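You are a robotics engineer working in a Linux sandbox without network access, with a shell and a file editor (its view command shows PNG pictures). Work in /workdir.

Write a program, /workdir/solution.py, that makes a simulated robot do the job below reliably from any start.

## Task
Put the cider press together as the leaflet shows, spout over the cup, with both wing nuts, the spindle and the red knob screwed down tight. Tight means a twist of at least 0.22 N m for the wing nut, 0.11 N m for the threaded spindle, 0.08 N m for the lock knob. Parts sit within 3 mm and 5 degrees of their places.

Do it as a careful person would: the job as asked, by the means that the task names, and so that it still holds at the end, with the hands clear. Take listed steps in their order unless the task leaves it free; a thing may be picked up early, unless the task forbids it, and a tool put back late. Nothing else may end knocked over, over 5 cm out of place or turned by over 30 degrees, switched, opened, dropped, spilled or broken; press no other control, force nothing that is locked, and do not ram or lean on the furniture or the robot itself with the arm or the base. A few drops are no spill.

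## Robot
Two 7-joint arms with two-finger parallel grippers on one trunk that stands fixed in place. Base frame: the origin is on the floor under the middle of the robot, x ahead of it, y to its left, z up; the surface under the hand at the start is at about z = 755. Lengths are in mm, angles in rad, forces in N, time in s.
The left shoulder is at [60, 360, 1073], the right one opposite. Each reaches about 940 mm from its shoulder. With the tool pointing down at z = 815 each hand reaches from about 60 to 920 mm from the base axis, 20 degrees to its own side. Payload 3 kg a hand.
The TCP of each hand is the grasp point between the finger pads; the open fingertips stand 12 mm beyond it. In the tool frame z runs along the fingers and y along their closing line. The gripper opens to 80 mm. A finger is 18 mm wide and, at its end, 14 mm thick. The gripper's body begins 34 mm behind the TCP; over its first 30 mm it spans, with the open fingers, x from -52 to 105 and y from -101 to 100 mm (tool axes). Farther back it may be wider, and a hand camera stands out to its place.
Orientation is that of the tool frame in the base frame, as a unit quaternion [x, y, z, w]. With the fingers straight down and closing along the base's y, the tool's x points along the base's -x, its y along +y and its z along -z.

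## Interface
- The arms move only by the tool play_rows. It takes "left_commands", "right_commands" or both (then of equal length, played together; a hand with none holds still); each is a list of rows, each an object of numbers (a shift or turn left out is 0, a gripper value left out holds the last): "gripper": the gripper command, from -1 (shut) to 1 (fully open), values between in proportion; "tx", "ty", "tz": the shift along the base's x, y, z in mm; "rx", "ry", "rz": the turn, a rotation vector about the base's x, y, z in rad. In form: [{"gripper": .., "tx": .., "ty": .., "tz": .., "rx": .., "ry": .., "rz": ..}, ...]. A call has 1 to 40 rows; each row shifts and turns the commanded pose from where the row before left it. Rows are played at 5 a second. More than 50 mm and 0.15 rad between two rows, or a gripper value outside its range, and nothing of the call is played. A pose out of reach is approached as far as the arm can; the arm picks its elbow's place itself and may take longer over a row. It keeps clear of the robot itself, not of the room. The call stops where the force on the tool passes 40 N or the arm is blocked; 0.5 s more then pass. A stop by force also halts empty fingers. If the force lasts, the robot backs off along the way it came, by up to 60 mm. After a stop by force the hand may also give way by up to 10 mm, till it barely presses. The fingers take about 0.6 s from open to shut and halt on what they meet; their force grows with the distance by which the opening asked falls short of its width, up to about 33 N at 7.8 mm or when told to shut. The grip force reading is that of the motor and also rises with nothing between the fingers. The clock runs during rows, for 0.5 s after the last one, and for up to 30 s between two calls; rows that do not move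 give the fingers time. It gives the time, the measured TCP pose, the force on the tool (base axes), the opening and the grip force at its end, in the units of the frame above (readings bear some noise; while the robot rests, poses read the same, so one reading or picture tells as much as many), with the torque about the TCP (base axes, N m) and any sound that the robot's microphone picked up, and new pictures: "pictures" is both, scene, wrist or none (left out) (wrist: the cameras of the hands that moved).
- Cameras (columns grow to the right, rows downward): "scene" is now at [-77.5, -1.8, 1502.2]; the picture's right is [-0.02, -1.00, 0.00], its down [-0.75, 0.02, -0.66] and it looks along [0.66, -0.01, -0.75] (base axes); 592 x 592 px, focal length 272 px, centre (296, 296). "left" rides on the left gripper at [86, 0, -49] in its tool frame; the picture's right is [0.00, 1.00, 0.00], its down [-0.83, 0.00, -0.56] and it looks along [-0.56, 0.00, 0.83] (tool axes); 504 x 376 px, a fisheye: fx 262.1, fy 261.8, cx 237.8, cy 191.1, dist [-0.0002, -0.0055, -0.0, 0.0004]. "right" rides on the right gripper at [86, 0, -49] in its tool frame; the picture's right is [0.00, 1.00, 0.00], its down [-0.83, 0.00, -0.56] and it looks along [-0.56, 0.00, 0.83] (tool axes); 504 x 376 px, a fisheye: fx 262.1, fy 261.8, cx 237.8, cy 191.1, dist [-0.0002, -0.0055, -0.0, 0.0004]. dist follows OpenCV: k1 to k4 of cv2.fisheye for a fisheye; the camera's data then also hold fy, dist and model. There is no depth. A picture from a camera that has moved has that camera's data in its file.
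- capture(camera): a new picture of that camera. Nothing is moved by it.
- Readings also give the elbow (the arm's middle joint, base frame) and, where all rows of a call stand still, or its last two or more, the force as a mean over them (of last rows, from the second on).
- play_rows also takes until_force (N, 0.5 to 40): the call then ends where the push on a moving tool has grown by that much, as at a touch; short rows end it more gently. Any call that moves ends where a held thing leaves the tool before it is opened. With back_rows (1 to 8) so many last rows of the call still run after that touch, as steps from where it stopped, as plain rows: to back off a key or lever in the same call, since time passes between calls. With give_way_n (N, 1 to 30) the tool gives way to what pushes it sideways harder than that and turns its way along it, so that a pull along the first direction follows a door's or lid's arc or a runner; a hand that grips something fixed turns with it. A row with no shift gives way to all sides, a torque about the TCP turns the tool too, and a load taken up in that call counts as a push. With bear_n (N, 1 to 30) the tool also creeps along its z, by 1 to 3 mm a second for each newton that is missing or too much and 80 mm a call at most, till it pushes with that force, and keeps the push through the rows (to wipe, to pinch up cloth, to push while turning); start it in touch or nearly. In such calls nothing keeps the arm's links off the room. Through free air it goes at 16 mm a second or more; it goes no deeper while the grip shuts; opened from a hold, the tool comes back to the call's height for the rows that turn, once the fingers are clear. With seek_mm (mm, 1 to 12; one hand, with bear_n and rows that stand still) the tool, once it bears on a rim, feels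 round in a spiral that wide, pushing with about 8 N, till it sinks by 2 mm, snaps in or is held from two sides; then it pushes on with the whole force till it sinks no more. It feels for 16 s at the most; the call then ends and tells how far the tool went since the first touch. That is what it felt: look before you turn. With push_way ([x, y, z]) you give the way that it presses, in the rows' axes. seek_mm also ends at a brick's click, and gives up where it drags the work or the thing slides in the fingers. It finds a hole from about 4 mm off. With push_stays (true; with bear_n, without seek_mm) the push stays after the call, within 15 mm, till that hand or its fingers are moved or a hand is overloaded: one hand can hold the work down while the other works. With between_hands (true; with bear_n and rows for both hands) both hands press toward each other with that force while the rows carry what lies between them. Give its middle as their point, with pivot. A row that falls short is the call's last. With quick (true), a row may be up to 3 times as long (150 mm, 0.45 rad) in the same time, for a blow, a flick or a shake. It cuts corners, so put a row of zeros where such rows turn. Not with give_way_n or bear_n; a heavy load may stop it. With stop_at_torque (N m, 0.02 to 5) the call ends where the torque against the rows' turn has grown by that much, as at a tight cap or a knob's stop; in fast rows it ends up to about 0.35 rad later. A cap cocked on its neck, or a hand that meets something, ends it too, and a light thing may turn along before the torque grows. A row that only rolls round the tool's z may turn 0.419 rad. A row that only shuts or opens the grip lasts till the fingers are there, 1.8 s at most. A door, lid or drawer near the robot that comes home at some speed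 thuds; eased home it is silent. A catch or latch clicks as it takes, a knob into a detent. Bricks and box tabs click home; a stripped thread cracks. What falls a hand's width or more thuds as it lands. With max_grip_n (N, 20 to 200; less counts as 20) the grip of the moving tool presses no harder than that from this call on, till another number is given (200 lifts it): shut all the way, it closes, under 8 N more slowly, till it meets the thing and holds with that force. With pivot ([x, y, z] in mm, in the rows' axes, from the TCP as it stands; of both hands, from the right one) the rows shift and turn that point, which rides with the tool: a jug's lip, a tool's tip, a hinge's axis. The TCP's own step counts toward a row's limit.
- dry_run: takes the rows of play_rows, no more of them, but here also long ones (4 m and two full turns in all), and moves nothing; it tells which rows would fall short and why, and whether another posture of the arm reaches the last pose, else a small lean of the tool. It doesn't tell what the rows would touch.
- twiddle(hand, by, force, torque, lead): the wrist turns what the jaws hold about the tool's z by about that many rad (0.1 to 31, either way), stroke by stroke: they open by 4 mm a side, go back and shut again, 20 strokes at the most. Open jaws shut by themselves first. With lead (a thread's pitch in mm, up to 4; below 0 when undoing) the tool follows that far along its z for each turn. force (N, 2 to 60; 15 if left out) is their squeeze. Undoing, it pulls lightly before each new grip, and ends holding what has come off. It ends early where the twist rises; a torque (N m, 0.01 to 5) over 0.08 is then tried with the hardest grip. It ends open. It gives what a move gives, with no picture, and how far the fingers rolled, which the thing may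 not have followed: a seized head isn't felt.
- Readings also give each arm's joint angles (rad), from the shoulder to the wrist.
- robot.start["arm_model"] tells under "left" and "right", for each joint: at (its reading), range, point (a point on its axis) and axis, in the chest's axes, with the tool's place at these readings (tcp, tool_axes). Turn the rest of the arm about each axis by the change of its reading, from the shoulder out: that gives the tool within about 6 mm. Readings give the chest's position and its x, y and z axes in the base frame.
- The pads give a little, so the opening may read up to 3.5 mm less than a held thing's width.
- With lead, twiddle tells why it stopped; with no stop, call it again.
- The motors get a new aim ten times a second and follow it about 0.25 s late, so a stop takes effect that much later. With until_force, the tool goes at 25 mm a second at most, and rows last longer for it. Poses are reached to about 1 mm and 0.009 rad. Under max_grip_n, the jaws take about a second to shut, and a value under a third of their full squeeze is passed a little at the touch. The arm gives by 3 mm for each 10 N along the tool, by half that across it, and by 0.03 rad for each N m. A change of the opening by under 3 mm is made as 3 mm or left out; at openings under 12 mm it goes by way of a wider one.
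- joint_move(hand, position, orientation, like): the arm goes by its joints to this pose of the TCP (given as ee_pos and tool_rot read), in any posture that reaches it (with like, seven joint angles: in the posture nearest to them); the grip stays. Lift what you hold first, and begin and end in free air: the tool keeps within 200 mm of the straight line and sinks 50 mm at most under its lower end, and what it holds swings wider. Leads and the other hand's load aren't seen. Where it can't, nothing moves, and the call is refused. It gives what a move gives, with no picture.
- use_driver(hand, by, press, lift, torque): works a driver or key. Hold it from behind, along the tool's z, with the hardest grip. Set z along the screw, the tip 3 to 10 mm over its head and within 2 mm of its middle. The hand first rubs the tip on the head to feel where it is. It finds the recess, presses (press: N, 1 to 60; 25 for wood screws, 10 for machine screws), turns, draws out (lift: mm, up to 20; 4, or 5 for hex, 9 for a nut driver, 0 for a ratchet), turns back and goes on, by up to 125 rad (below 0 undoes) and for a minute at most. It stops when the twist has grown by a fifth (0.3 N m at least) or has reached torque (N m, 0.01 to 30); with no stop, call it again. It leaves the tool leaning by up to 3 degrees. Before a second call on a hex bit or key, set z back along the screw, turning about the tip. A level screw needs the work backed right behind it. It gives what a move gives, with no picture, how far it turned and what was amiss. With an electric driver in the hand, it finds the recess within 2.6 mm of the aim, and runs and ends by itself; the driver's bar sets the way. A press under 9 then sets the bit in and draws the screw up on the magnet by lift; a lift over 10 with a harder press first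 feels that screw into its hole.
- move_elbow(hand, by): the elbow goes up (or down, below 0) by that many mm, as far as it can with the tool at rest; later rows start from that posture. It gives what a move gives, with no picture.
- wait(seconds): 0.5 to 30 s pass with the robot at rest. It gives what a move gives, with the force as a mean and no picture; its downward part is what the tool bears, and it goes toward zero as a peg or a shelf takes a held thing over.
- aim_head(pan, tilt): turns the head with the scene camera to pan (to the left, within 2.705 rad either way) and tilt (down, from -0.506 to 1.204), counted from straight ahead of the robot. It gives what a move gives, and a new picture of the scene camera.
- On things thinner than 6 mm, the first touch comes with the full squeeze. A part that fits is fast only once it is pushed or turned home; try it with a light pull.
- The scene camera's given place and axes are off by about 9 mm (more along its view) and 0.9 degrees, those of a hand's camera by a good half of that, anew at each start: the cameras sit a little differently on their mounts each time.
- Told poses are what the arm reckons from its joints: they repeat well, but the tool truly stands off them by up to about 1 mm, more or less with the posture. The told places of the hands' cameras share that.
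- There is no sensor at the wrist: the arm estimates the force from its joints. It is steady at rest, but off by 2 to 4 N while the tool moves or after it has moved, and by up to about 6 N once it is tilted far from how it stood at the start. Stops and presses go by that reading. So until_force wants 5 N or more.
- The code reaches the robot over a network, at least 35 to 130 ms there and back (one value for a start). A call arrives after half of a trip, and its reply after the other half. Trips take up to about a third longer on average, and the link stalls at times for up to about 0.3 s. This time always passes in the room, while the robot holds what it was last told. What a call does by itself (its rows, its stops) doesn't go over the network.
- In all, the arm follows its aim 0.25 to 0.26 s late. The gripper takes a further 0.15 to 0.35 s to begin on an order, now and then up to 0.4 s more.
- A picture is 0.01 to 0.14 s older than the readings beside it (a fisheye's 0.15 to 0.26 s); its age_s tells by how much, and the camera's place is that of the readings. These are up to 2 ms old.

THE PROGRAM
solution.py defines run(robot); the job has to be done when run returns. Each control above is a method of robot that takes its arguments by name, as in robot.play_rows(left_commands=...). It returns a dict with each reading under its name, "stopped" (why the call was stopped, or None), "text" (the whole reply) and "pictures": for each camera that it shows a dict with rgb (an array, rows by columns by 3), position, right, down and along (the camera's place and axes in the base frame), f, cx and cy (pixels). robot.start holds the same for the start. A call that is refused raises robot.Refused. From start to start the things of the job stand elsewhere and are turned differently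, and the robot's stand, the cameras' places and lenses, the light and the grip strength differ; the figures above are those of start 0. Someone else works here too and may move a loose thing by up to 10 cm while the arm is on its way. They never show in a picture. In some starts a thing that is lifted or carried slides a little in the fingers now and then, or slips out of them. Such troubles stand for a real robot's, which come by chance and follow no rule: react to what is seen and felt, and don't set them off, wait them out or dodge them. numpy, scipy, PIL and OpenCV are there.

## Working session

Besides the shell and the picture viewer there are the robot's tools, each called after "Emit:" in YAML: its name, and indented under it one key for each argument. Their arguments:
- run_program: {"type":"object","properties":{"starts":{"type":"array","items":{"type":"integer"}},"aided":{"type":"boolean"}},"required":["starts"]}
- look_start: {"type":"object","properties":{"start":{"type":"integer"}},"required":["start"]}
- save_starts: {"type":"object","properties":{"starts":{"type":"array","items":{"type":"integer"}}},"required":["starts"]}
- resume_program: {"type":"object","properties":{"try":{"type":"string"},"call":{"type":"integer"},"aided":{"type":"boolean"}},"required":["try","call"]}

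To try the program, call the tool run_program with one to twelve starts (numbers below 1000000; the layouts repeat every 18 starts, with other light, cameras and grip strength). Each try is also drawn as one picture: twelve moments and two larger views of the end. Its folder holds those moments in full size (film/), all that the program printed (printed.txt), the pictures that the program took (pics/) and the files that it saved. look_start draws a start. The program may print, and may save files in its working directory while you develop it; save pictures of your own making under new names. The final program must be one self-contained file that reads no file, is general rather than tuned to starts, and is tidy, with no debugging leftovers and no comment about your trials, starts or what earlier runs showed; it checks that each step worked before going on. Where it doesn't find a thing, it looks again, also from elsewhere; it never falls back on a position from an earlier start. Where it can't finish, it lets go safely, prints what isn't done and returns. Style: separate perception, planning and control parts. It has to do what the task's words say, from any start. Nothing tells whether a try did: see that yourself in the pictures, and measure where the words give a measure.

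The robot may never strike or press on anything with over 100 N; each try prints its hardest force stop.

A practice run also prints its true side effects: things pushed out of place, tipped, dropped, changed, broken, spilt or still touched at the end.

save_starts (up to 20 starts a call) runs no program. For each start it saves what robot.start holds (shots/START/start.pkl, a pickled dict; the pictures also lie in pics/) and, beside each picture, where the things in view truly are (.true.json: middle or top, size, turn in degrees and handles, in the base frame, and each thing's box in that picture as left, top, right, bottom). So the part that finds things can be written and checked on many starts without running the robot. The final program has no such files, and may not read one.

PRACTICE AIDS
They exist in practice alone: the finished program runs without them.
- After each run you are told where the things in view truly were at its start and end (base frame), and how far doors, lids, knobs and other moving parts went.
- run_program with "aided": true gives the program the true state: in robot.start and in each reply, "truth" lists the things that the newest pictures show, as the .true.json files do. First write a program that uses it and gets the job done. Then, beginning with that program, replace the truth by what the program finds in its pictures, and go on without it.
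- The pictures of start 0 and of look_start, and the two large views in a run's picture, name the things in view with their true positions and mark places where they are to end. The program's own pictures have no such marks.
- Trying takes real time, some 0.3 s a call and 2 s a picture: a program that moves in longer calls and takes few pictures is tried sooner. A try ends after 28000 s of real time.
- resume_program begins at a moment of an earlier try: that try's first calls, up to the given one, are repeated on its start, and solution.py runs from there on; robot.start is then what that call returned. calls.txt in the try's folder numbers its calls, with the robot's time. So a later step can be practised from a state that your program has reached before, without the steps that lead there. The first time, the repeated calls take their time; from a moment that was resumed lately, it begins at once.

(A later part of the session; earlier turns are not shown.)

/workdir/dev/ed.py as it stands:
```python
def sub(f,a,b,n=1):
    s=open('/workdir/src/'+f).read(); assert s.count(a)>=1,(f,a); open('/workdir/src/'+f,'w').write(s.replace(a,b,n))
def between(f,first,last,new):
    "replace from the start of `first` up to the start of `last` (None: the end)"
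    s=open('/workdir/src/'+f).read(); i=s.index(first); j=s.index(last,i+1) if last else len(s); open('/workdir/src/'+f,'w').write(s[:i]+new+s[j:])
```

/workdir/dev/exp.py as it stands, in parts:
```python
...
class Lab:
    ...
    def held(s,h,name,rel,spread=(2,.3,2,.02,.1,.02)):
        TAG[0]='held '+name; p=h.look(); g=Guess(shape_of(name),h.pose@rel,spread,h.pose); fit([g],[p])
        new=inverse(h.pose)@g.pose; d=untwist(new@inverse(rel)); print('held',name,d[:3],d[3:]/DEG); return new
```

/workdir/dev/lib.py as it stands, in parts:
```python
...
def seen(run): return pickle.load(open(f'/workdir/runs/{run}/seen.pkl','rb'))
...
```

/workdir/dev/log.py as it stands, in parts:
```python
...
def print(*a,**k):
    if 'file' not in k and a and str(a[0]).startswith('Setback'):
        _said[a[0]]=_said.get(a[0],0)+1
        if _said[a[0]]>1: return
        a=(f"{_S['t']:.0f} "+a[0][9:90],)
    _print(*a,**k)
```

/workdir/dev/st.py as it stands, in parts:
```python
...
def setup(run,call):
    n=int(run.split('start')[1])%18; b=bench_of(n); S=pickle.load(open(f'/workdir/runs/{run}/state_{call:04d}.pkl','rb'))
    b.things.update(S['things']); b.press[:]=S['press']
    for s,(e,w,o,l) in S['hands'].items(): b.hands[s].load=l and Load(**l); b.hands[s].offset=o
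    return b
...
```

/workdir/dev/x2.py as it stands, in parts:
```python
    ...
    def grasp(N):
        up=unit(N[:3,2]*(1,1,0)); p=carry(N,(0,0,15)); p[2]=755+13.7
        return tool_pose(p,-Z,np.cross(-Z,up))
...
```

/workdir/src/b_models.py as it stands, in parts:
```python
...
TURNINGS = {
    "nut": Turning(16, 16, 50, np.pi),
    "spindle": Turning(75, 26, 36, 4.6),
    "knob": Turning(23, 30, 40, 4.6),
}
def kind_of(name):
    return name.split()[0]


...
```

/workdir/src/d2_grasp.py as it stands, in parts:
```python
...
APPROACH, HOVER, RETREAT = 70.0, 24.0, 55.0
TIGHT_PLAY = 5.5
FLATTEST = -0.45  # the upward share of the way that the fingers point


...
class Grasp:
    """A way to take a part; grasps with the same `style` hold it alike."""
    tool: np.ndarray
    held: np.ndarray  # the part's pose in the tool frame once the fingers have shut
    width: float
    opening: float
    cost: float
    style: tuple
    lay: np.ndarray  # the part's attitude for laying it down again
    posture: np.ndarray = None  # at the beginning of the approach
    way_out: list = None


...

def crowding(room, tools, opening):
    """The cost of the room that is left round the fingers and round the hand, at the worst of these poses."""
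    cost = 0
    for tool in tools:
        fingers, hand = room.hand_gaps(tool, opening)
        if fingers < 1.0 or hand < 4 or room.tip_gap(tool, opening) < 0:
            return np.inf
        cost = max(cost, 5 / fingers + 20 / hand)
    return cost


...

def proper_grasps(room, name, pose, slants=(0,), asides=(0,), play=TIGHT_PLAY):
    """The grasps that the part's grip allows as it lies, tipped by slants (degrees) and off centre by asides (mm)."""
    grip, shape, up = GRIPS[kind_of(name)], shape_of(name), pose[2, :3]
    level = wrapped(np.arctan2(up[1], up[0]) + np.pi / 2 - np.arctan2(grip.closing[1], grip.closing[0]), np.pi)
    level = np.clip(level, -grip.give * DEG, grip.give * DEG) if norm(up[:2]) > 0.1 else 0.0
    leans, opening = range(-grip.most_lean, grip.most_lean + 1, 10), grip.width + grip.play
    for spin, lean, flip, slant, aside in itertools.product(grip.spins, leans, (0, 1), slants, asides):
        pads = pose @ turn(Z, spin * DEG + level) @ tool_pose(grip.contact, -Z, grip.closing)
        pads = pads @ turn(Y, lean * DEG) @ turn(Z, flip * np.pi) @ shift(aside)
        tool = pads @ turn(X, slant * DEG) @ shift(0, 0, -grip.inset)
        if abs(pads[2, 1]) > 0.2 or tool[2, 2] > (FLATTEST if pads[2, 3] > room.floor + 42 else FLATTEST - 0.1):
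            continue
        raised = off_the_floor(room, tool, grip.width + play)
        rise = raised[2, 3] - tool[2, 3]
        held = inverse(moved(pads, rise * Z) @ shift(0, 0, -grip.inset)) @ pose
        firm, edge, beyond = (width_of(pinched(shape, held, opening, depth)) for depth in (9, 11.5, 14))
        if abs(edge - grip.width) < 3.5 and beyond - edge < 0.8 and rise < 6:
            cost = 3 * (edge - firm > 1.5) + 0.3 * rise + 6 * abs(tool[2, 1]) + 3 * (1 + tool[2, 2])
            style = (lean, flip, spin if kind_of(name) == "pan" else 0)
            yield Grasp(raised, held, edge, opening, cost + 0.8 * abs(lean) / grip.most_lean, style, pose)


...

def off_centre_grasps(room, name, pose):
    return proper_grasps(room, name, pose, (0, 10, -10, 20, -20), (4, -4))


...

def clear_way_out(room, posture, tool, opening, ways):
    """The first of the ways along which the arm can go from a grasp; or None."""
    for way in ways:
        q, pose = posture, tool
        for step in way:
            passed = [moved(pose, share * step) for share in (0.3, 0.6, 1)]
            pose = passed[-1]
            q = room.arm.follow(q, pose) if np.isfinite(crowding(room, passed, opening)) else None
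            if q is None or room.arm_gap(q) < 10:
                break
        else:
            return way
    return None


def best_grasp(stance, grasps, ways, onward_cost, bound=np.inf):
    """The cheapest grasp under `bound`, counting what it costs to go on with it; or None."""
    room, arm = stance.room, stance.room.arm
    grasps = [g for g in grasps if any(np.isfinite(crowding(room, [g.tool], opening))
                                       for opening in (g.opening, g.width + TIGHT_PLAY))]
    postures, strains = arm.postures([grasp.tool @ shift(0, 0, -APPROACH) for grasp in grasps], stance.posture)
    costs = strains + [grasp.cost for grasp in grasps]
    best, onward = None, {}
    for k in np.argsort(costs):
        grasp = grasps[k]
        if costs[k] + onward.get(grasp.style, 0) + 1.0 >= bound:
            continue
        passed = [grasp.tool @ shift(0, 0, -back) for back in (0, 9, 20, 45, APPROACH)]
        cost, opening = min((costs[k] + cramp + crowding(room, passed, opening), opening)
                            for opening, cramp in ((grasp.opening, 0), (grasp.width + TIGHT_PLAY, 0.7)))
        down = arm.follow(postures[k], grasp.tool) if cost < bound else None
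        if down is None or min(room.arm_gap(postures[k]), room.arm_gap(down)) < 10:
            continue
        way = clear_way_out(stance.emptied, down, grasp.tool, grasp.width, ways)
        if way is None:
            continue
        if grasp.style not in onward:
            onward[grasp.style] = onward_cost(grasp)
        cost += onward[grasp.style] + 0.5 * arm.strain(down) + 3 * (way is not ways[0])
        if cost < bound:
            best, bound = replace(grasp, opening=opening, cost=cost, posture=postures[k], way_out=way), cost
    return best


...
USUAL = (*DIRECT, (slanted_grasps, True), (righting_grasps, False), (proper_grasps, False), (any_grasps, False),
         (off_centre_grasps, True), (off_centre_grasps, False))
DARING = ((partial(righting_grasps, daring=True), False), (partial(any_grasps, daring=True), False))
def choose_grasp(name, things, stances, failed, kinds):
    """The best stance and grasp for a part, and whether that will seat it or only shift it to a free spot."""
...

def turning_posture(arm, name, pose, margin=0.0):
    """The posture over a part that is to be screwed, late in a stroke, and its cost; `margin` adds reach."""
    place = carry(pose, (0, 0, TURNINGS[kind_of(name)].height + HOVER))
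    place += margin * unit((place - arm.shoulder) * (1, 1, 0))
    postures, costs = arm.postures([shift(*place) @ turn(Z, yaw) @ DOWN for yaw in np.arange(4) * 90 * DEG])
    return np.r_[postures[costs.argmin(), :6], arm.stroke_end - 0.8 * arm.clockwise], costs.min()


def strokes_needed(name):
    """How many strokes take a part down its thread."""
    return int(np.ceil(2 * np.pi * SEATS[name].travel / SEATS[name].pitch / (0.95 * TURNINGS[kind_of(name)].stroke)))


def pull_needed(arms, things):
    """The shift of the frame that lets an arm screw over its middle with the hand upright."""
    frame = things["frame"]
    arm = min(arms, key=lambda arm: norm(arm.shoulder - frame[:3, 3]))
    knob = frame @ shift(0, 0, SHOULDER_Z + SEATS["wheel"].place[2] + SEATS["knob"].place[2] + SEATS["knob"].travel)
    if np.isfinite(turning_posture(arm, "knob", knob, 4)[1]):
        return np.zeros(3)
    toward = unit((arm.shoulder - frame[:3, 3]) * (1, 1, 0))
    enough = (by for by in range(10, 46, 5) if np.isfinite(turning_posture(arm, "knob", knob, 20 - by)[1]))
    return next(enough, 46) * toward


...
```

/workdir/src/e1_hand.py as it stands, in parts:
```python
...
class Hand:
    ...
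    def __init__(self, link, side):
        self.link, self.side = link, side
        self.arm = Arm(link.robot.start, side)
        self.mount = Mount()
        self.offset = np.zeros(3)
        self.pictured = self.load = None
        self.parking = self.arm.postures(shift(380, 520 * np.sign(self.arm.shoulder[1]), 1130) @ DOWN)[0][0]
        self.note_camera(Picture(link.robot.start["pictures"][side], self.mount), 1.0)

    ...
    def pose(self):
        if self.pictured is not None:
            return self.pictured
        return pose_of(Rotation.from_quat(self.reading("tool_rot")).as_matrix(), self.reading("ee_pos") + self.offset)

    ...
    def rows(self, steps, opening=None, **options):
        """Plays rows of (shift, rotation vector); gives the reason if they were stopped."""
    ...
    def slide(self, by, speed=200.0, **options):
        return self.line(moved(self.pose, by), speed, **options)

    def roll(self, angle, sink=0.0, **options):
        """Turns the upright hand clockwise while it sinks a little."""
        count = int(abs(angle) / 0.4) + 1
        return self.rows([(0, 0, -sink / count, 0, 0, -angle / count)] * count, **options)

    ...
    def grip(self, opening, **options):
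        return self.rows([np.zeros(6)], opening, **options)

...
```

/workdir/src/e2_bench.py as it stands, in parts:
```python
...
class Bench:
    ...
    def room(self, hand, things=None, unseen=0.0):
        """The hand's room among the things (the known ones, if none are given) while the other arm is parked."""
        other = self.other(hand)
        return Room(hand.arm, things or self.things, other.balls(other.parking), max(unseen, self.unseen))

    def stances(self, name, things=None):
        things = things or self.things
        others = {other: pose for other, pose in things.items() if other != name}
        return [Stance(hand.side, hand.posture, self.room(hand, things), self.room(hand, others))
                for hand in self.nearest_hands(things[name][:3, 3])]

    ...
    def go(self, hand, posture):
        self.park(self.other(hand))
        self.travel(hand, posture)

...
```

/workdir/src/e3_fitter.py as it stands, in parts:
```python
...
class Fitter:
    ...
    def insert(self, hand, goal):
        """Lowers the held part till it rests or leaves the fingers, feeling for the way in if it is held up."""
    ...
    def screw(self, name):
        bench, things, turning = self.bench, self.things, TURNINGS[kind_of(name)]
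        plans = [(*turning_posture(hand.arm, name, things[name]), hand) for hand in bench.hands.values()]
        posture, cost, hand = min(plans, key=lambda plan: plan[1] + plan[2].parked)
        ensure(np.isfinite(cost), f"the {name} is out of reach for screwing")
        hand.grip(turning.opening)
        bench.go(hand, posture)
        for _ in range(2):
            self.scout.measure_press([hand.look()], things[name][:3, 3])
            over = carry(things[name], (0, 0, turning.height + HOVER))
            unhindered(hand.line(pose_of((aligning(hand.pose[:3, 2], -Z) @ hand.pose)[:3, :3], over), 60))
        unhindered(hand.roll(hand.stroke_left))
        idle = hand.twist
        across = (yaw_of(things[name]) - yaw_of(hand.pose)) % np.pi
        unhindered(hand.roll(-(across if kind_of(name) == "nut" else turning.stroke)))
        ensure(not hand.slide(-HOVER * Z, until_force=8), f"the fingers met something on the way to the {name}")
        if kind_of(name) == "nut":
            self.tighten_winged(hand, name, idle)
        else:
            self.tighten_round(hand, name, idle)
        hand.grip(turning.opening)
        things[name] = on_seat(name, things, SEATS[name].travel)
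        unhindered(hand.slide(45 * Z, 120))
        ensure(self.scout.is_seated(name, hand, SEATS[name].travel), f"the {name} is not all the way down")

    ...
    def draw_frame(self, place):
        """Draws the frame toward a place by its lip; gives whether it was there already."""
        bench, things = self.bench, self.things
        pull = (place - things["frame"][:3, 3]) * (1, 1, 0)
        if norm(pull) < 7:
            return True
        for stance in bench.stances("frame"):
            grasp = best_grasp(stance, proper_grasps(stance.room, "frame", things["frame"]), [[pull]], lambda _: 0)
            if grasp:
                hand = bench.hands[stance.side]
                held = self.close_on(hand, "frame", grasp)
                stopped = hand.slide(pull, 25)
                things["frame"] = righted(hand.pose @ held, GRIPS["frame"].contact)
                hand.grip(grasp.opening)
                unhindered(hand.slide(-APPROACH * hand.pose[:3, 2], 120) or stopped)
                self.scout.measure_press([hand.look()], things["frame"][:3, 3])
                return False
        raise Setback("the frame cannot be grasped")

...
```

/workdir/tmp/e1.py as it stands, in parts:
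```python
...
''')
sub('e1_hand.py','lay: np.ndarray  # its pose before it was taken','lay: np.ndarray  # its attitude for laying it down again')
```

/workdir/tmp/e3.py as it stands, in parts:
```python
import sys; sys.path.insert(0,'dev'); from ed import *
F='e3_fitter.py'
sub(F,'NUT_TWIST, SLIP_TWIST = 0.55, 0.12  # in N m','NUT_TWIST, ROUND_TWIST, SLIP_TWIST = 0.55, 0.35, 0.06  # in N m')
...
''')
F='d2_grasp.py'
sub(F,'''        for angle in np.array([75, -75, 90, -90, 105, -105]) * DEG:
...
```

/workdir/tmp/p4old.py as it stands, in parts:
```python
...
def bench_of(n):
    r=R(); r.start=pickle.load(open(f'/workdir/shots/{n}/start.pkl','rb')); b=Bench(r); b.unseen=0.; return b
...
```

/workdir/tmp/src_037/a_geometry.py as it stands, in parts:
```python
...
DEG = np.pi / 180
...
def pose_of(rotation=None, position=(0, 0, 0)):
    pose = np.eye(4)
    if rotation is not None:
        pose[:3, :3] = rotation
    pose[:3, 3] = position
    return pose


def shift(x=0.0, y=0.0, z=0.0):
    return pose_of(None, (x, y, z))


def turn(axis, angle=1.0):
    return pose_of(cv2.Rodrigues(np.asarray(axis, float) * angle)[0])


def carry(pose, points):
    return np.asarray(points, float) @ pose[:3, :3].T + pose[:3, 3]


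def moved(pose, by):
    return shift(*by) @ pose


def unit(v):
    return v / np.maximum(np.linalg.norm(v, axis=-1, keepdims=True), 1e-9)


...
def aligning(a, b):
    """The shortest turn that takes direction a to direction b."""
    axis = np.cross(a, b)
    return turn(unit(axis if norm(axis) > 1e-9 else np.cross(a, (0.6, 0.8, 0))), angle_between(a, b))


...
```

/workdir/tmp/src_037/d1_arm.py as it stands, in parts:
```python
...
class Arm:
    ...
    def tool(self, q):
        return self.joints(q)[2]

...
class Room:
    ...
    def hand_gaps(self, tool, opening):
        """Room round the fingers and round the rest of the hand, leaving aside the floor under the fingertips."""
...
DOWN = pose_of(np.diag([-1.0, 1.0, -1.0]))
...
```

View /workdir/tmp/a.png

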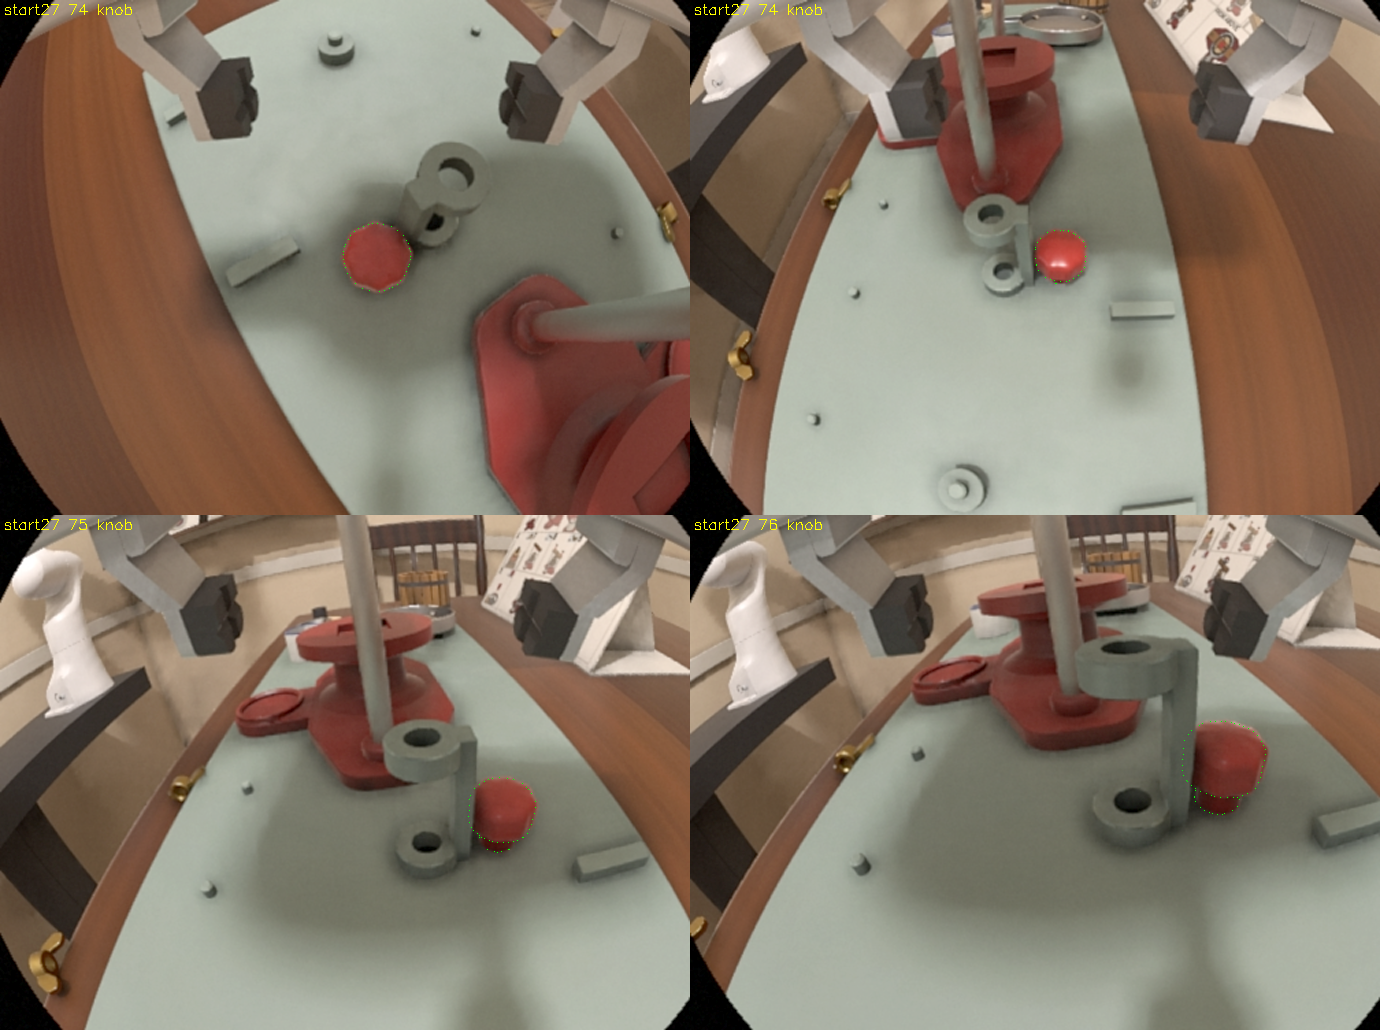

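```bash
cd /workdir; cp -r src tmp/src_038; python3 - <<'E'
import sys; sys.path.insert(0,'dev')
from ed import *
f='d2_grasp.py'
sub(f,"""    posture: np.ndarray = None  # at the beginning of the approach
    way_out: list = None
""","""    leeway: float = LEEWAY
    posture: np.ndarray = None  # at the beginning of the approach
    way_out: list = None
""")
sub(f,"TIGHT_PLAY = 5.5\n","TIGHT_PLAY = 5.5\nLEEWAY = 4.0  # the least room round the hand's body\n")
sub(f,"def crowding(room, tools, opening):","def crowding(room, tools, opening, leeway=LEEWAY):")
sub(f,"hand < 4 or","hand < leeway or")
sub(f,'''def proper_grasps(room, name, pose, slants=(0,), asides=(0,), play=TIGHT_PLAY):
    """The grasps that the part's grip allows as it lies, tipped by slants (degrees) and off centre by asides (mm)."""''',
'''def proper_grasps(room, name, pose, slants=(0,), offsets=((0, 0, 0),), play=TIGHT_PLAY):
    """The grasps that the part's grip allows as it lies, tipped by slants (degrees) and shifted by offsets."""''')
sub(f,"for spin, lean, flip, slant, aside in itertools.product(grip.spins, leans, (0, 1), slants, asides):","for spin, lean, flip, slant, offset in itertools.product(grip.spins, leans, (0, 1), slants, offsets):")
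sub(f,"@ turn(Z, flip * np.pi) @ shift(aside)","@ turn(Z, flip * np.pi) @ shift(*offset)")
sub(f,'''def off_centre_grasps(room, name, pose):
    return proper_grasps(room, name, pose, (0, 10, -10, 20, -20), (4, -4))
''','''def shallow_grasps(room, name, pose):
    """Grasps with the fingertips only, for a part that stands close by something taller."""
    offsets = [(aside, 0, -back) for aside in (0, 3, -3) for back in (5, 9)]
    return (replace(grasp, leeway=1.2) for grasp in proper_grasps(room, name, pose, offsets=offsets))
''')
sub(f,"(off_centre_grasps, True), (off_centre_grasps, False))","(shallow_grasps, False))")
sub(f,"def clear_way_out(room, posture, tool, opening, ways):","def clear_way_out(room, posture, tool, opening, ways, leeway=LEEWAY):")
sub(f,"if np.isfinite(crowding(room, passed, opening)) else None\n            if q is None","if np.isfinite(crowding(room, passed, opening, leeway)) else None\n            if q is None")
sub(f,"np.isfinite(crowding(room, [g.tool], opening))\n","np.isfinite(crowding(room, [g.tool], opening, g.leeway))\n")
sub(f,"min((costs[k] + cramp + crowding(room, passed, opening), opening)","min((costs[k] + cramp + crowding(room, passed, opening, grasp.leeway), opening)")
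sub(f,"grasp.tool, grasp.width, ways)","grasp.tool, grasp.width, ways, grasp.leeway)")
between(f,"def turning_posture(","def strokes_needed(",'''def turning_posture(arm, name, pose, margin=0.0, leans=range(6)):
    """The posture over a part that is to be screwed, late in a stroke, and its cost; `margin` adds reach.

    The hand leans outward by a few degrees if it would not reach the part upright.
    """
    place = carry(pose, (0, 0, TURNINGS[kind_of(name)].height + HOVER))
    outward = unit((place - arm.shoulder) * (1, 1, 0))
    for lean in leans:
        leaning = shift(*place + margin * outward) @ turn(np.cross(outward, Z), lean * DEG)
        postures, costs = arm.postures([leaning @ turn(Z, yaw) @ DOWN for yaw in np.arange(4) * 90 * DEG])
        if np.isfinite(costs.min()):
            break
    return np.r_[postures[costs.argmin(), :6], arm.stroke_end - 0.8 * arm.clockwise], costs.min() + 3 * lean


''')
sub(f,'turning_posture(arm, "knob", knob, 4)[1]','turning_posture(arm, "knob", knob, 4, [0])[1]')
sub(f,'''    enough = (by for by in range(10, 46, 5) if np.isfinite(turning_posture(arm, "knob", knob, 20 - by)[1]))
    return next(enough, 46) * toward''','''    enough = (by for by in range(10, MOST_PULL, 5) if np.isfinite(turning_posture(arm, "knob", knob, 10 - by, [0])[1]))
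    return next(enough, MOST_PULL) * toward''')
sub(f,"FLATTEST = -0.45","MOST_PULL = 44  # by which the frame may be drawn nearer\nFLATTEST = -0.45")
f='e1_hand.py'
sub(f,'''        """Turns the upright hand clockwise while it sinks a little."""
        count = int(abs(angle) / 0.4) + 1
        return self.rows([(0, 0, -sink / count, 0, 0, -angle / count)] * count, **options)''','''        """Turns the hand clockwise about its rolling axis while it sinks a little."""
        count = int(abs(angle) / 0.4) + 1
        return self.rows([np.r_[-sink * Z, angle * self.rolling_axis] / count] * count, **options)''')
sub(f,"        self.offset = np.zeros(3)\n","        self.offset, self.rolling_axis = np.zeros(3), -Z\n")
f='e3_fitter.py'
sub(f,"""        hand.grip(turning.opening)
        bench.go(hand, posture)
        for _ in range(2):
""","""        hand.grip(turning.opening)
        bench.go(hand, posture)
        hand.rolling_axis = hand.arm.tool(posture)[:3, 2]
        for _ in range(2):
""")
sub(f,"pose_of((aligning(hand.pose[:3, 2], -Z) @ hand.pose)[:3, :3], over)","pose_of((aligning(hand.pose[:3, 2], hand.rolling_axis) @ hand.pose)[:3, :3], over)")
sub(f,"""                stopped = hand.slide(pull, 25)
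""","""                goal = moved(hand.pose, pull)
                stopped = hand.slide(pull, 25) or hand.slide((goal - hand.pose)[:3, 3] * (1, 1, 0), 25)  # the arm gives
""")
E
awk 'length>120' src/*.py; grep -n "rolling_axis" src/*.py; cat dev/lib.py | head -12
cat > tmp/t1.py <<'E'
import sys; sys.path.insert(0,'/workdir/dev')
from st import *
b=setup('038_start27',314); name,T,post=pickle.load(open('/workdir/runs/038_start27/plan_knob.pkl','rb'))
S=pickle.load(open('/workdir/runs/038_start27/seen.pkl','rb')); b.things.update(T); 
for d in ((0,0,0),(-2.2,-1,0),(1,1,0)):
    b.things['knob']=moved(S[74]['pose'],np.array(d))
    t0=time.time(); c=choose_grasp('knob',b.things,b.stances('knob'),[],USUAL)
    print(d, c and (c[0].side,c[2],round(c[1].cost,1),c[1].style,c[1].held[:3,3].round(1),c[1].tool[:3,2].round(2),c[0].room.hand_gaps(c[1].tool,c[1].opening),c[1].way_out),round(time.time()-t0))
b=setup('038_start20',288)
for h in b.hands.values():
    p,c=turning_posture(h.arm,'knob',b.things['knob']); print(h.side,p.round(2),c,h.arm.tool(p)[:3,2:].T.round(3))
for n in range(18):
    b=bench_of(n); T=pickle.load(open(f'/workdir/tmp/close{n}.pkl','rb'))[0]; print(n,pull_needed([h.arm for h in b.hands.values()],T).round(),end='; ')
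E
python3 tmp/t1.py
```

```text
            unhindered(hand.line(pose_of((aligning(hand.pose[:3, 2], hand.rolling_axis) @ hand.pose)[:3, :3], over), 60))
src/e1_hand.py:60:        self.offset, self.rolling_axis = np.zeros(3), -Z
src/e1_hand.py:132:        return self.rows([np.r_[-sink * Z, angle * self.rolling_axis] / count] * count, **options)
src/e3_fitter.py:222:        hand.rolling_axis = hand.arm.tool(posture)[:3, 2]
src/e3_fitter.py:226:            unhindered(hand.line(pose_of((aligning(hand.pose[:3, 2], hand.rolling_axis) @ hand.pose)[:3, :3], over), 60))
import glob,pickle,sys,time,json,os
for _f in sorted(glob.glob('/workdir/src/*.py')):
    exec(compile(open(_f).read(),_f,'exec'))
np.set_printoptions(precision=2,suppress=True,linewidth=200)
def snaps(run):
    return [pickle.load(open(f,'rb')) for f in sorted(glob.glob(glob.glob(f'/workdir/runs/{run}*')[0]+'/snap_*.pkl'))]
def ortho(pic,plane,w,h,s,grid=10):
    "plane: pose; image x = plane x, image up = plane y"
    xs=(np.arange(int(w*s))+.5)/s-w/2; ys=h/2-(np.arange(int(h*s))+.5)/s
    P=np.stack(list(np.meshgrid(xs,ys))+[np.zeros((len(ys),len(xs)))],-1)
    uv=pic.project(carry(plane,P)).astype(np.float32)
    im=cv2.remap(pic.rgb,uv[...,0],uv[...,1],cv2.INTER_CUBIC)[...,::-1].copy()
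(0, 0, 0) None 20
(-2.2, -1, 0) None 20
(1, 1, 0) None 20
right [ 0.42  0.88  0.03  0.73 -0.02  1.5   0.5 ] 6.865147320973159 [[   0.03    0.01   -1.  ]
 [ 765.36  -32.92 1076.82]]
left [ 0.1   0.    0.    1.9   0.    1.3  -2.07] inf [[  -0.06    0.01   -1.  ]
 [ 605.57  305.23 1131.07]]
0 [0. 0. 0.]; 1 [0. 0. 0.]; 2 [-40. -18.   0.]; Traceback (most recent call last):
  File "/workdir/tmp/t1.py", line 13, in <module>
    b=bench_of(n); T=pickle.load(open(f'/workdir/tmp/close{n}.pkl','rb'))[0]; print(n,pull_needed([h.arm for h in b.hands.values()],T).round(),end='; ')
                                 ~~~~^^^^^^^^^^^^^^^^^^^^^^^^^^^^^^^^^^^
FileNotFoundError: [Errno 2] No such file or directory: '/workdir/tmp/close3.pkl'
```

```bash
cd /workdir; for r in 18 21 28; do echo "--- $r"; grep -n "== \|SETBACK\|GRASP\|UPSET\|find \|held " runs/038_start$r/log.txt | grep -v "== aim\|misfit\|  aim" | awk -v r=$r 'BEGIN{t=(r==18)?200:(r==21)?212:150} {split($0,a,":"); split(a[2],b," "); if (b[1]+0>t) print}' | head -42 | cut -c1-175; done
```

```text
--- 18
130: 202.3 [42] find disc p[28, 29] [325.1 337.5 785.1] y-6.6 t0.0 c1.8 e0.75 s1.1 err[ 0.1 -0.5 -0.9] tilt0 1.6s
132: 202.3 GRASP disc left seat=False cost7.7 [30.   1.   0.   1.6  0.   0. ] w25.7 o40.6 out[[0.0, 0.0, 73.0]] 9.9s
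142: 225.8 [46] held disc p[32] [325.3 337.5 859.3] y-6.0 t1.4 c0.0 e0.44 s0.5 err[ 0.3 -0.5  0.3] tilt0 0.1s
143: 225.8 == lay_down disc (call 136)
147: 234.1 [47] held disc p[33] [455.4 219.5 828.2] y173.9 t89.0 c1.3 e0.58 s0.5 err[0.4 0.5 0.2] tilt89 0.2s
156: 248.3 [48] find disc p[34, 35] [452.6 237.7 789. ] y-12.2 t136.7 c2.0 e0.70 s1.0 err[ 0.6 -0.3  0. ] tilt136 2.4s
157: 248.3 UPSET disc 133 True
158: 248.3 == fetch disc (call 153)
161: 257.2 [49] find disc p[36, 37] [452.6 237.4 789.1] y-12.7 t136.9 c1.9 e0.71 s0.9 err[ 0.6 -0.6  0.1] tilt136 2.5s
162: 257.2 GRASP disc left seat=False cost18.5 [  4.7  -6.2 -20.    0.   28.    1.3] w73.5 o80.0 out[[0.0, 0.0, 73.0]] 7.2s
172: 282.2 [52] held disc p[40] [452.1 237.4 862. ] y-12.2 t135.3 c0.9 e0.61 s0.7 err[ 0.1 -0.6 -0. ] tilt136 0.1s
173: 282.2 == lay_down disc (call 172)
176: 292.2 [53] held disc p[41] [435.3 199.3 831.8] y143.3 t61.9 c1.0 e0.77 s0.7 err[ 0.3 -0.7 -0.2] tilt62 0.1s
181: 297.3 == fetch disc (call 180)
185: 305.7 [54] find disc p[42, 43] NONE 1.8s
189: 315.7 [55] find disc p[44, 45] NONE 1.6s
192: 324.1 [56] find disc p[46, 47] NONE 2.1s
197: 337.4 [57] find disc p[48, 49] NONE 2.4s
202: 349.3 [58] find disc p[50, 51] NONE 2.3s
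206: 360.6 [59] find disc p[52, 53] NONE 1.8s
209: 370.7 [60] find disc p[54, 55] [450.8 -20.8 874.9] y19.0 t179.0 c1.2 e0.75 s0.9 err[  -5.2 -241.8   76.9] tilt0 2.3s
212: 380.0 [61] find disc p[56, 57] [451.2 -20.5 875. ] y21.1 t179.0 c1.0 e0.67 s0.8 err[  -4.8 -241.5   77. ] tilt0 2.4s
213: 380.0 GRASP disc None 14.1s
214: 380.0 == drag disc (call 235)
215: 380.0 GRASP disc None 94.0s
216: 380.0 SETBACK the disc cannot be grasped as it lies
217: 380.0 == recover (call 235)
219: 412.3 == fetch disc (call 237)
222: 418.3 [62] find disc p[58, 59] [451.2 -20.6 875. ] y9.5 t179.0 c0.9 e0.62 s0.8 err[  -4.8 -241.6   77. ] tilt0 2.5s
223: 418.3 GRASP disc None 14.7s
224: 418.3 == drag disc (call 243)
225: 418.3 GRASP disc None 92.1s
226: 418.3 SETBACK the disc cannot be grasped as it lies
227: 418.3 == recover (call 243)
229: 450.7 == fetch disc (call 245)
232: 456.7 [63] find disc p[60, 61] [451.1 -20.5 874.9] y2.6 t179.0 c0.9 e0.63 s0.8 err[  -4.9 -241.5   76.9] tilt0 2.3s
233: 456.7 GRASP disc None 13.8s
234: 456.7 == drag disc (call 251)
235: 456.7 GRASP disc None 89.0s
236: 456.7 SETBACK the disc cannot be grasped as it lies
237: 456.7 == recover (call 251)
239: 489.0 == fetch disc (call 253)
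--- 21
109: 221.1 [31] find beam p[28, 29] [ 695.4 -245.3  889.1] y-178.8 t96.0 c1.1 e0.59 s0.7 err[ 0.4 -1.3  0.1] tilt96 0.9s
112: 221.1 == fetch beam (call 129)
116: 229.3 [34] find beam p[30, 31] [ 695.5 -244.9  889.1] y-179.0 t96.1 c1.0 e0.59 s0.6 err[ 0.5 -0.9  0.1] tilt96 0.9s
119: 229.3 GRASP beam right seat=False cost10.5 [ -1.6   0.  -30.    0.   28.    1.6   0.    0. ] w35.8 o46.8 out[[0.0, 0.0, 73.0]] 4.4s
129: 249.6 [39] held beam p[34] [ 695.6 -245.8  961.8] y-178.8 t95.9 c-1.0 e0.47 s0.7 err[ 0.6 -1.8 -0.2] tilt96 0.1s
130: 249.6 == lay_down beam (call 149)
134: 256.8 [40] held beam p[35] [ 697.4 -329.3  804.1] y-179.4 t179.8 c1.5 e0.72 s0.7 err[ 0.4 -1.3  0.1] tilt180 0.2s
143: 273.6 [41] find beam p[36, 37] [ 656.8 -336.5  782. ] y-162.1 t178.9 c1.4 e0.57 s1.0 err[-3.2 -0.5 -5. ] tilt118 1.0s
145: 273.6 UPSET beam down True
146: 273.6 == fetch beam (call 166)
149: 281.3 [43] find beam p[38, 39] [ 656.  -338.5  785.8] y-162.3 t174.4 c1.0 e0.47 s1.2 err[-4.  -2.5 -1.2] tilt118 2.3s
151: 281.3 GRASP beam right seat=False cost16.1 [-1.3 18.6 30.   0.  28.  -1.6] w37.6 o48.6 out[[0.0, 0.0, 70.0]] 4.5s
160: 298.6 SETBACK the fingers missed the beam
161: 298.6 == recover (call 182)
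166: 304.2 == fetch beam (call 187)
169: 311.4 [47] find beam p[42, 43] [ 659.1 -338.5  786.7] y110.5 t90.0 c1.4 e0.55 s1.0 err[ 0.1 -1.5 -0.3] tilt89 8.5s
171: 311.4 GRASP beam right seat=False cost13.3 [ 5.1  0.  30.   0.  28.  -1.6] w29.2 o40.2 out[[0.0, 0.0, 78.0]] 3.1s
181: 337.5 [51] held beam p[46] [ 659.3 -337.7  865.2] y87.6 t88.9 c1.2 e0.69 s0.3 err[ 0.3 -0.7  0.2] tilt90 0.2s
182: 337.5 == lay_down beam (call 206)
185: 345.1 [52] held beam p[47] [ 695.5 -289.8  914. ] y110.9 t89.7 c-1.0 e0.68 s0.3 err[ 0.5 -0.8 -0. ] tilt90 0.1s
190: 349.4 == fetch beam (call 214)
194: 357.4 [53] find beam p[48, 49] NONE 3.0s
197: 367.2 [54] find beam p[50, 51] NONE 0.2s
201: 375.8 [55] find beam p[52, 53] NONE 4.2s
205: 388.9 [56] find beam p[54, 55] NONE 4.1s
210: 403.8 [57] find beam p[56, 57] NONE 4.2s
214: 417.6 [58] find beam p[58, 59] NONE 4.3s
218: 431.2 [59] find beam p[60, 61] NONE 3.0s
221: 440.9 [60] find beam p[62, 63] NONE 8.6s
226: 460.0 [61] find beam p[64, 65] NONE 5.6s
232: 480.4 [62] find beam p[66, 67] NONE 13.2s
236: 503.6 [63] find beam p[68, 69] NONE 9.0s
239: 519.4 [64] find beam p[70, 71] NONE 8.6s
244: 538.4 [65] find beam p[72, 73] NONE 5.6s
245: 538.4 SETBACK the beam is not to be found
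246: 538.4 == recover (call 307)
248: 546.4 == fetch beam (call 309)
253: 558.5 [66] find beam p[74, 75] NONE 0.1s
256: 566.0 [67] find beam p[76, 77] NONE 0.1s
259: 572.8 [68] find beam p[78, 79] NONE 3.0s
264: 587.7 [69] find beam p[80, 81] NONE 4.2s
269: 601.2 [70] find beam p[82, 83] NONE 4.5s
--- 28
80: 174.5 [23] held cup p[20] [651.8 250.  859.3] y0.7 t0.5 c0.1 e0.70 s0.5 err[-1.2 -1.  -0.7] tilt0 0.1s
81: 174.5 == lay_down cup (call 92)
87: 182.6 [24] held cup p[21] [664.2 238.1 818.5] y-135.3 t76.5 c0.9 e0.75 s0.4 err[-0.8  0.1 -0.5] tilt76 0.2s
99: 201.2 [25] find cup p[22, 23] [646.8 242.3 791.7] y-44.5 t90.0 c1.2 e0.69 s0.6 err[-1.2 -0.7 -0.3] tilt90 2.3s
101: 201.2 UPSET cup 90 True
104: 212.4 [27] find cup p[24, 25] [646.5 242.3 791.7] y-44.7 t90.0 c1.1 e0.71 s0.6 err[-1.5 -0.7 -0.3] tilt90 2.6s
106: 212.4 == fetch cup (call 120)
109: 223.9 [29] find cup p[26, 27] [646.5 242.6 791.7] y-44.7 t90.0 c1.2 e0.70 s0.6 err[-1.5 -0.4 -0.3] tilt90 3.4s
111: 223.9 GRASP cup left seat=False cost12.3 [ -2.4  -4.8 -20.    0.   28.    1.3   0.    0. ] w50.0 o61.0 out[[0.0, 0.0, 73.0]] 9.8s
121: 252.6 [33] held cup p[30] [647.1 243.  864.8] y-43.6 t89.2 c-0.8 e0.61 s0.4 err[ 0.1 -1.  -0.2] tilt90 0.1s
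122: 252.6 == lay_down cup (call 139)
129: 262.1 [34] held cup p[31] [663.6 236.8 816.4] y-92.2 t164.9 c0.7 e0.81 s0.4 err[-1.4 -1.2  0.4] tilt166 0.2s
140: 278.5 [35] find cup p[32, 33] [659.7 233.3 786.6] y3.8 t0.0 c0.8 e0.54 s0.7 err[-1.3 -1.7 -0.4] tilt180 1.8s
142: 278.5 == fetch cup (call 161)
149: 291.9 [37] find cup p[34, 35] [659.7 233.4 786.6] y-0.5 t0.0 c1.2 e0.54 s0.7 err[-1.3 -1.6 -0.4] tilt180 2.2s
151: 291.9 GRASP cup left seat=False cost2.4 [0 1 0] w50.0 o65.0 out[[0.0, 0.0, 73.0]] 9.6s
160: 316.2 [41] held cup p[38] [659.6 232.8 859.1] y-0.8 t1.0 c0.4 e0.64 s0.6 err[-1.4 -1.2 -0.9] tilt180 0.2s
161: 316.2 == lay_down cup (call 183)
163: 319.2 [42] held cup p[39] [663.8 217.3 810.7] y-0.3 t0.1 c0.4 e0.64 s0.6 err[-1.2 -1.7 -1.3] tilt179 0.2s
173: 336.1 [43] find cup p[40, 41] [663.3 217.9 786.6] y-4.0 t0.0 c1.8 e0.51 s0.7 err[-0.7 -1.1 -0.4] tilt180 2.7s
174: 336.1 == fetch cup (call 199)
181: 351.2 [44] find cup p[42, 43] [663.3 217.8 786.6] y0.0 t0.0 c1.0 e0.52 s0.7 err[-0.7 -1.2 -0.4] tilt180 2.0s
182: 351.2 GRASP cup left seat=False cost2.4 [0 1 0] w50.0 o65.0 out[[0.0, 0.0, 73.0]] 9.4s
191: 374.9 [47] held cup p[46] [662.9 218.1 858.4] y0.3 t1.0 c0.4 e0.65 s0.6 err[-1.1 -0.9 -1.6] tilt180 0.2s
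192: 374.9 == lay_down cup (call 221)
194: 377.9 [48] held cup p[47] [663.5 217.6 810.3] y-0.2 t0.2 c0.4 e0.64 s0.6 err[-0.5 -1.4 -1.7] tilt179 0.1s
204: 394.4 [49] find cup p[48, 49] NONE 0.7s
207: 402.6 [50] find cup p[50, 51] [825.8 321.7 783.3] y-176.5 t172.3 c0.2 e0.39 s0.5 err[ 683.8 -115.3  763.3] tilt0 1.3s
212: 413.2 [51] find cup p[52, 53] NONE 2.4s
217: 425.7 [52] find cup p[54, 55] [679.  337.8 786.6] y-3.1 t0.0 c0.5 e0.39 s0.3 err[537.  -99.2 766.6] tilt0 1.1s
222: 436.5 [53] find cup p[56, 57] NONE 1.6s
225: 445.9 [54] find cup p[58, 59] NONE 0.6s
228: 454.8 [55] find cup p[60, 61] [680.7 334.5 783.6] y6.8 t6.8 c0.4 e0.53 s0.3 err[ 538.7 -102.5  763.6] tilt0 1.4s
232: 465.1 [56] find cup p[62, 63] NONE 1.9s
236: 477.7 [57] find cup p[64, 65] [680.4 333.5 788.4] y10.6 t4.8 c-0.0 e0.57 s0.3 err[ 538.4 -103.5  768.4] tilt0 0.9s
240: 489.7 [58] find cup p[66, 67] NONE 0.9s
244: 501.4 [59] find cup p[68, 69] [679.  332.6 786.6] y14.4 t0.0 c-0.0 e0.43 s0.3 err[ 537.  -104.4  766.6] tilt0 1.5s
248: 511.9 [60] find cup p[70, 71] NONE 0.9s
254: 526.0 [61] find cup p[72, 73] [680.6 328.2 781.5] y13.6 t0.0 c0.0 e0.52 s0.6 err[ 538.6 -108.8  761.5] tilt0 0.6s
259: 539.6 [62] find cup p[74, 75] NONE 0.8s
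263: 550.9 [63] find cup p[76, 77] [677.2 330.9 779.3] y9.0 t8.1 c0.0 e0.61 s0.3 err[ 535.2 -106.1  759.3] tilt0 1.8s
267: 562.4 [64] find cup p[78, 79] [679.3 333.6 781.3] y130.2 t171.4 c0.0 e0.48 s0.5 err[ 537.3 -103.4  761.3] tilt0 1.1s
```

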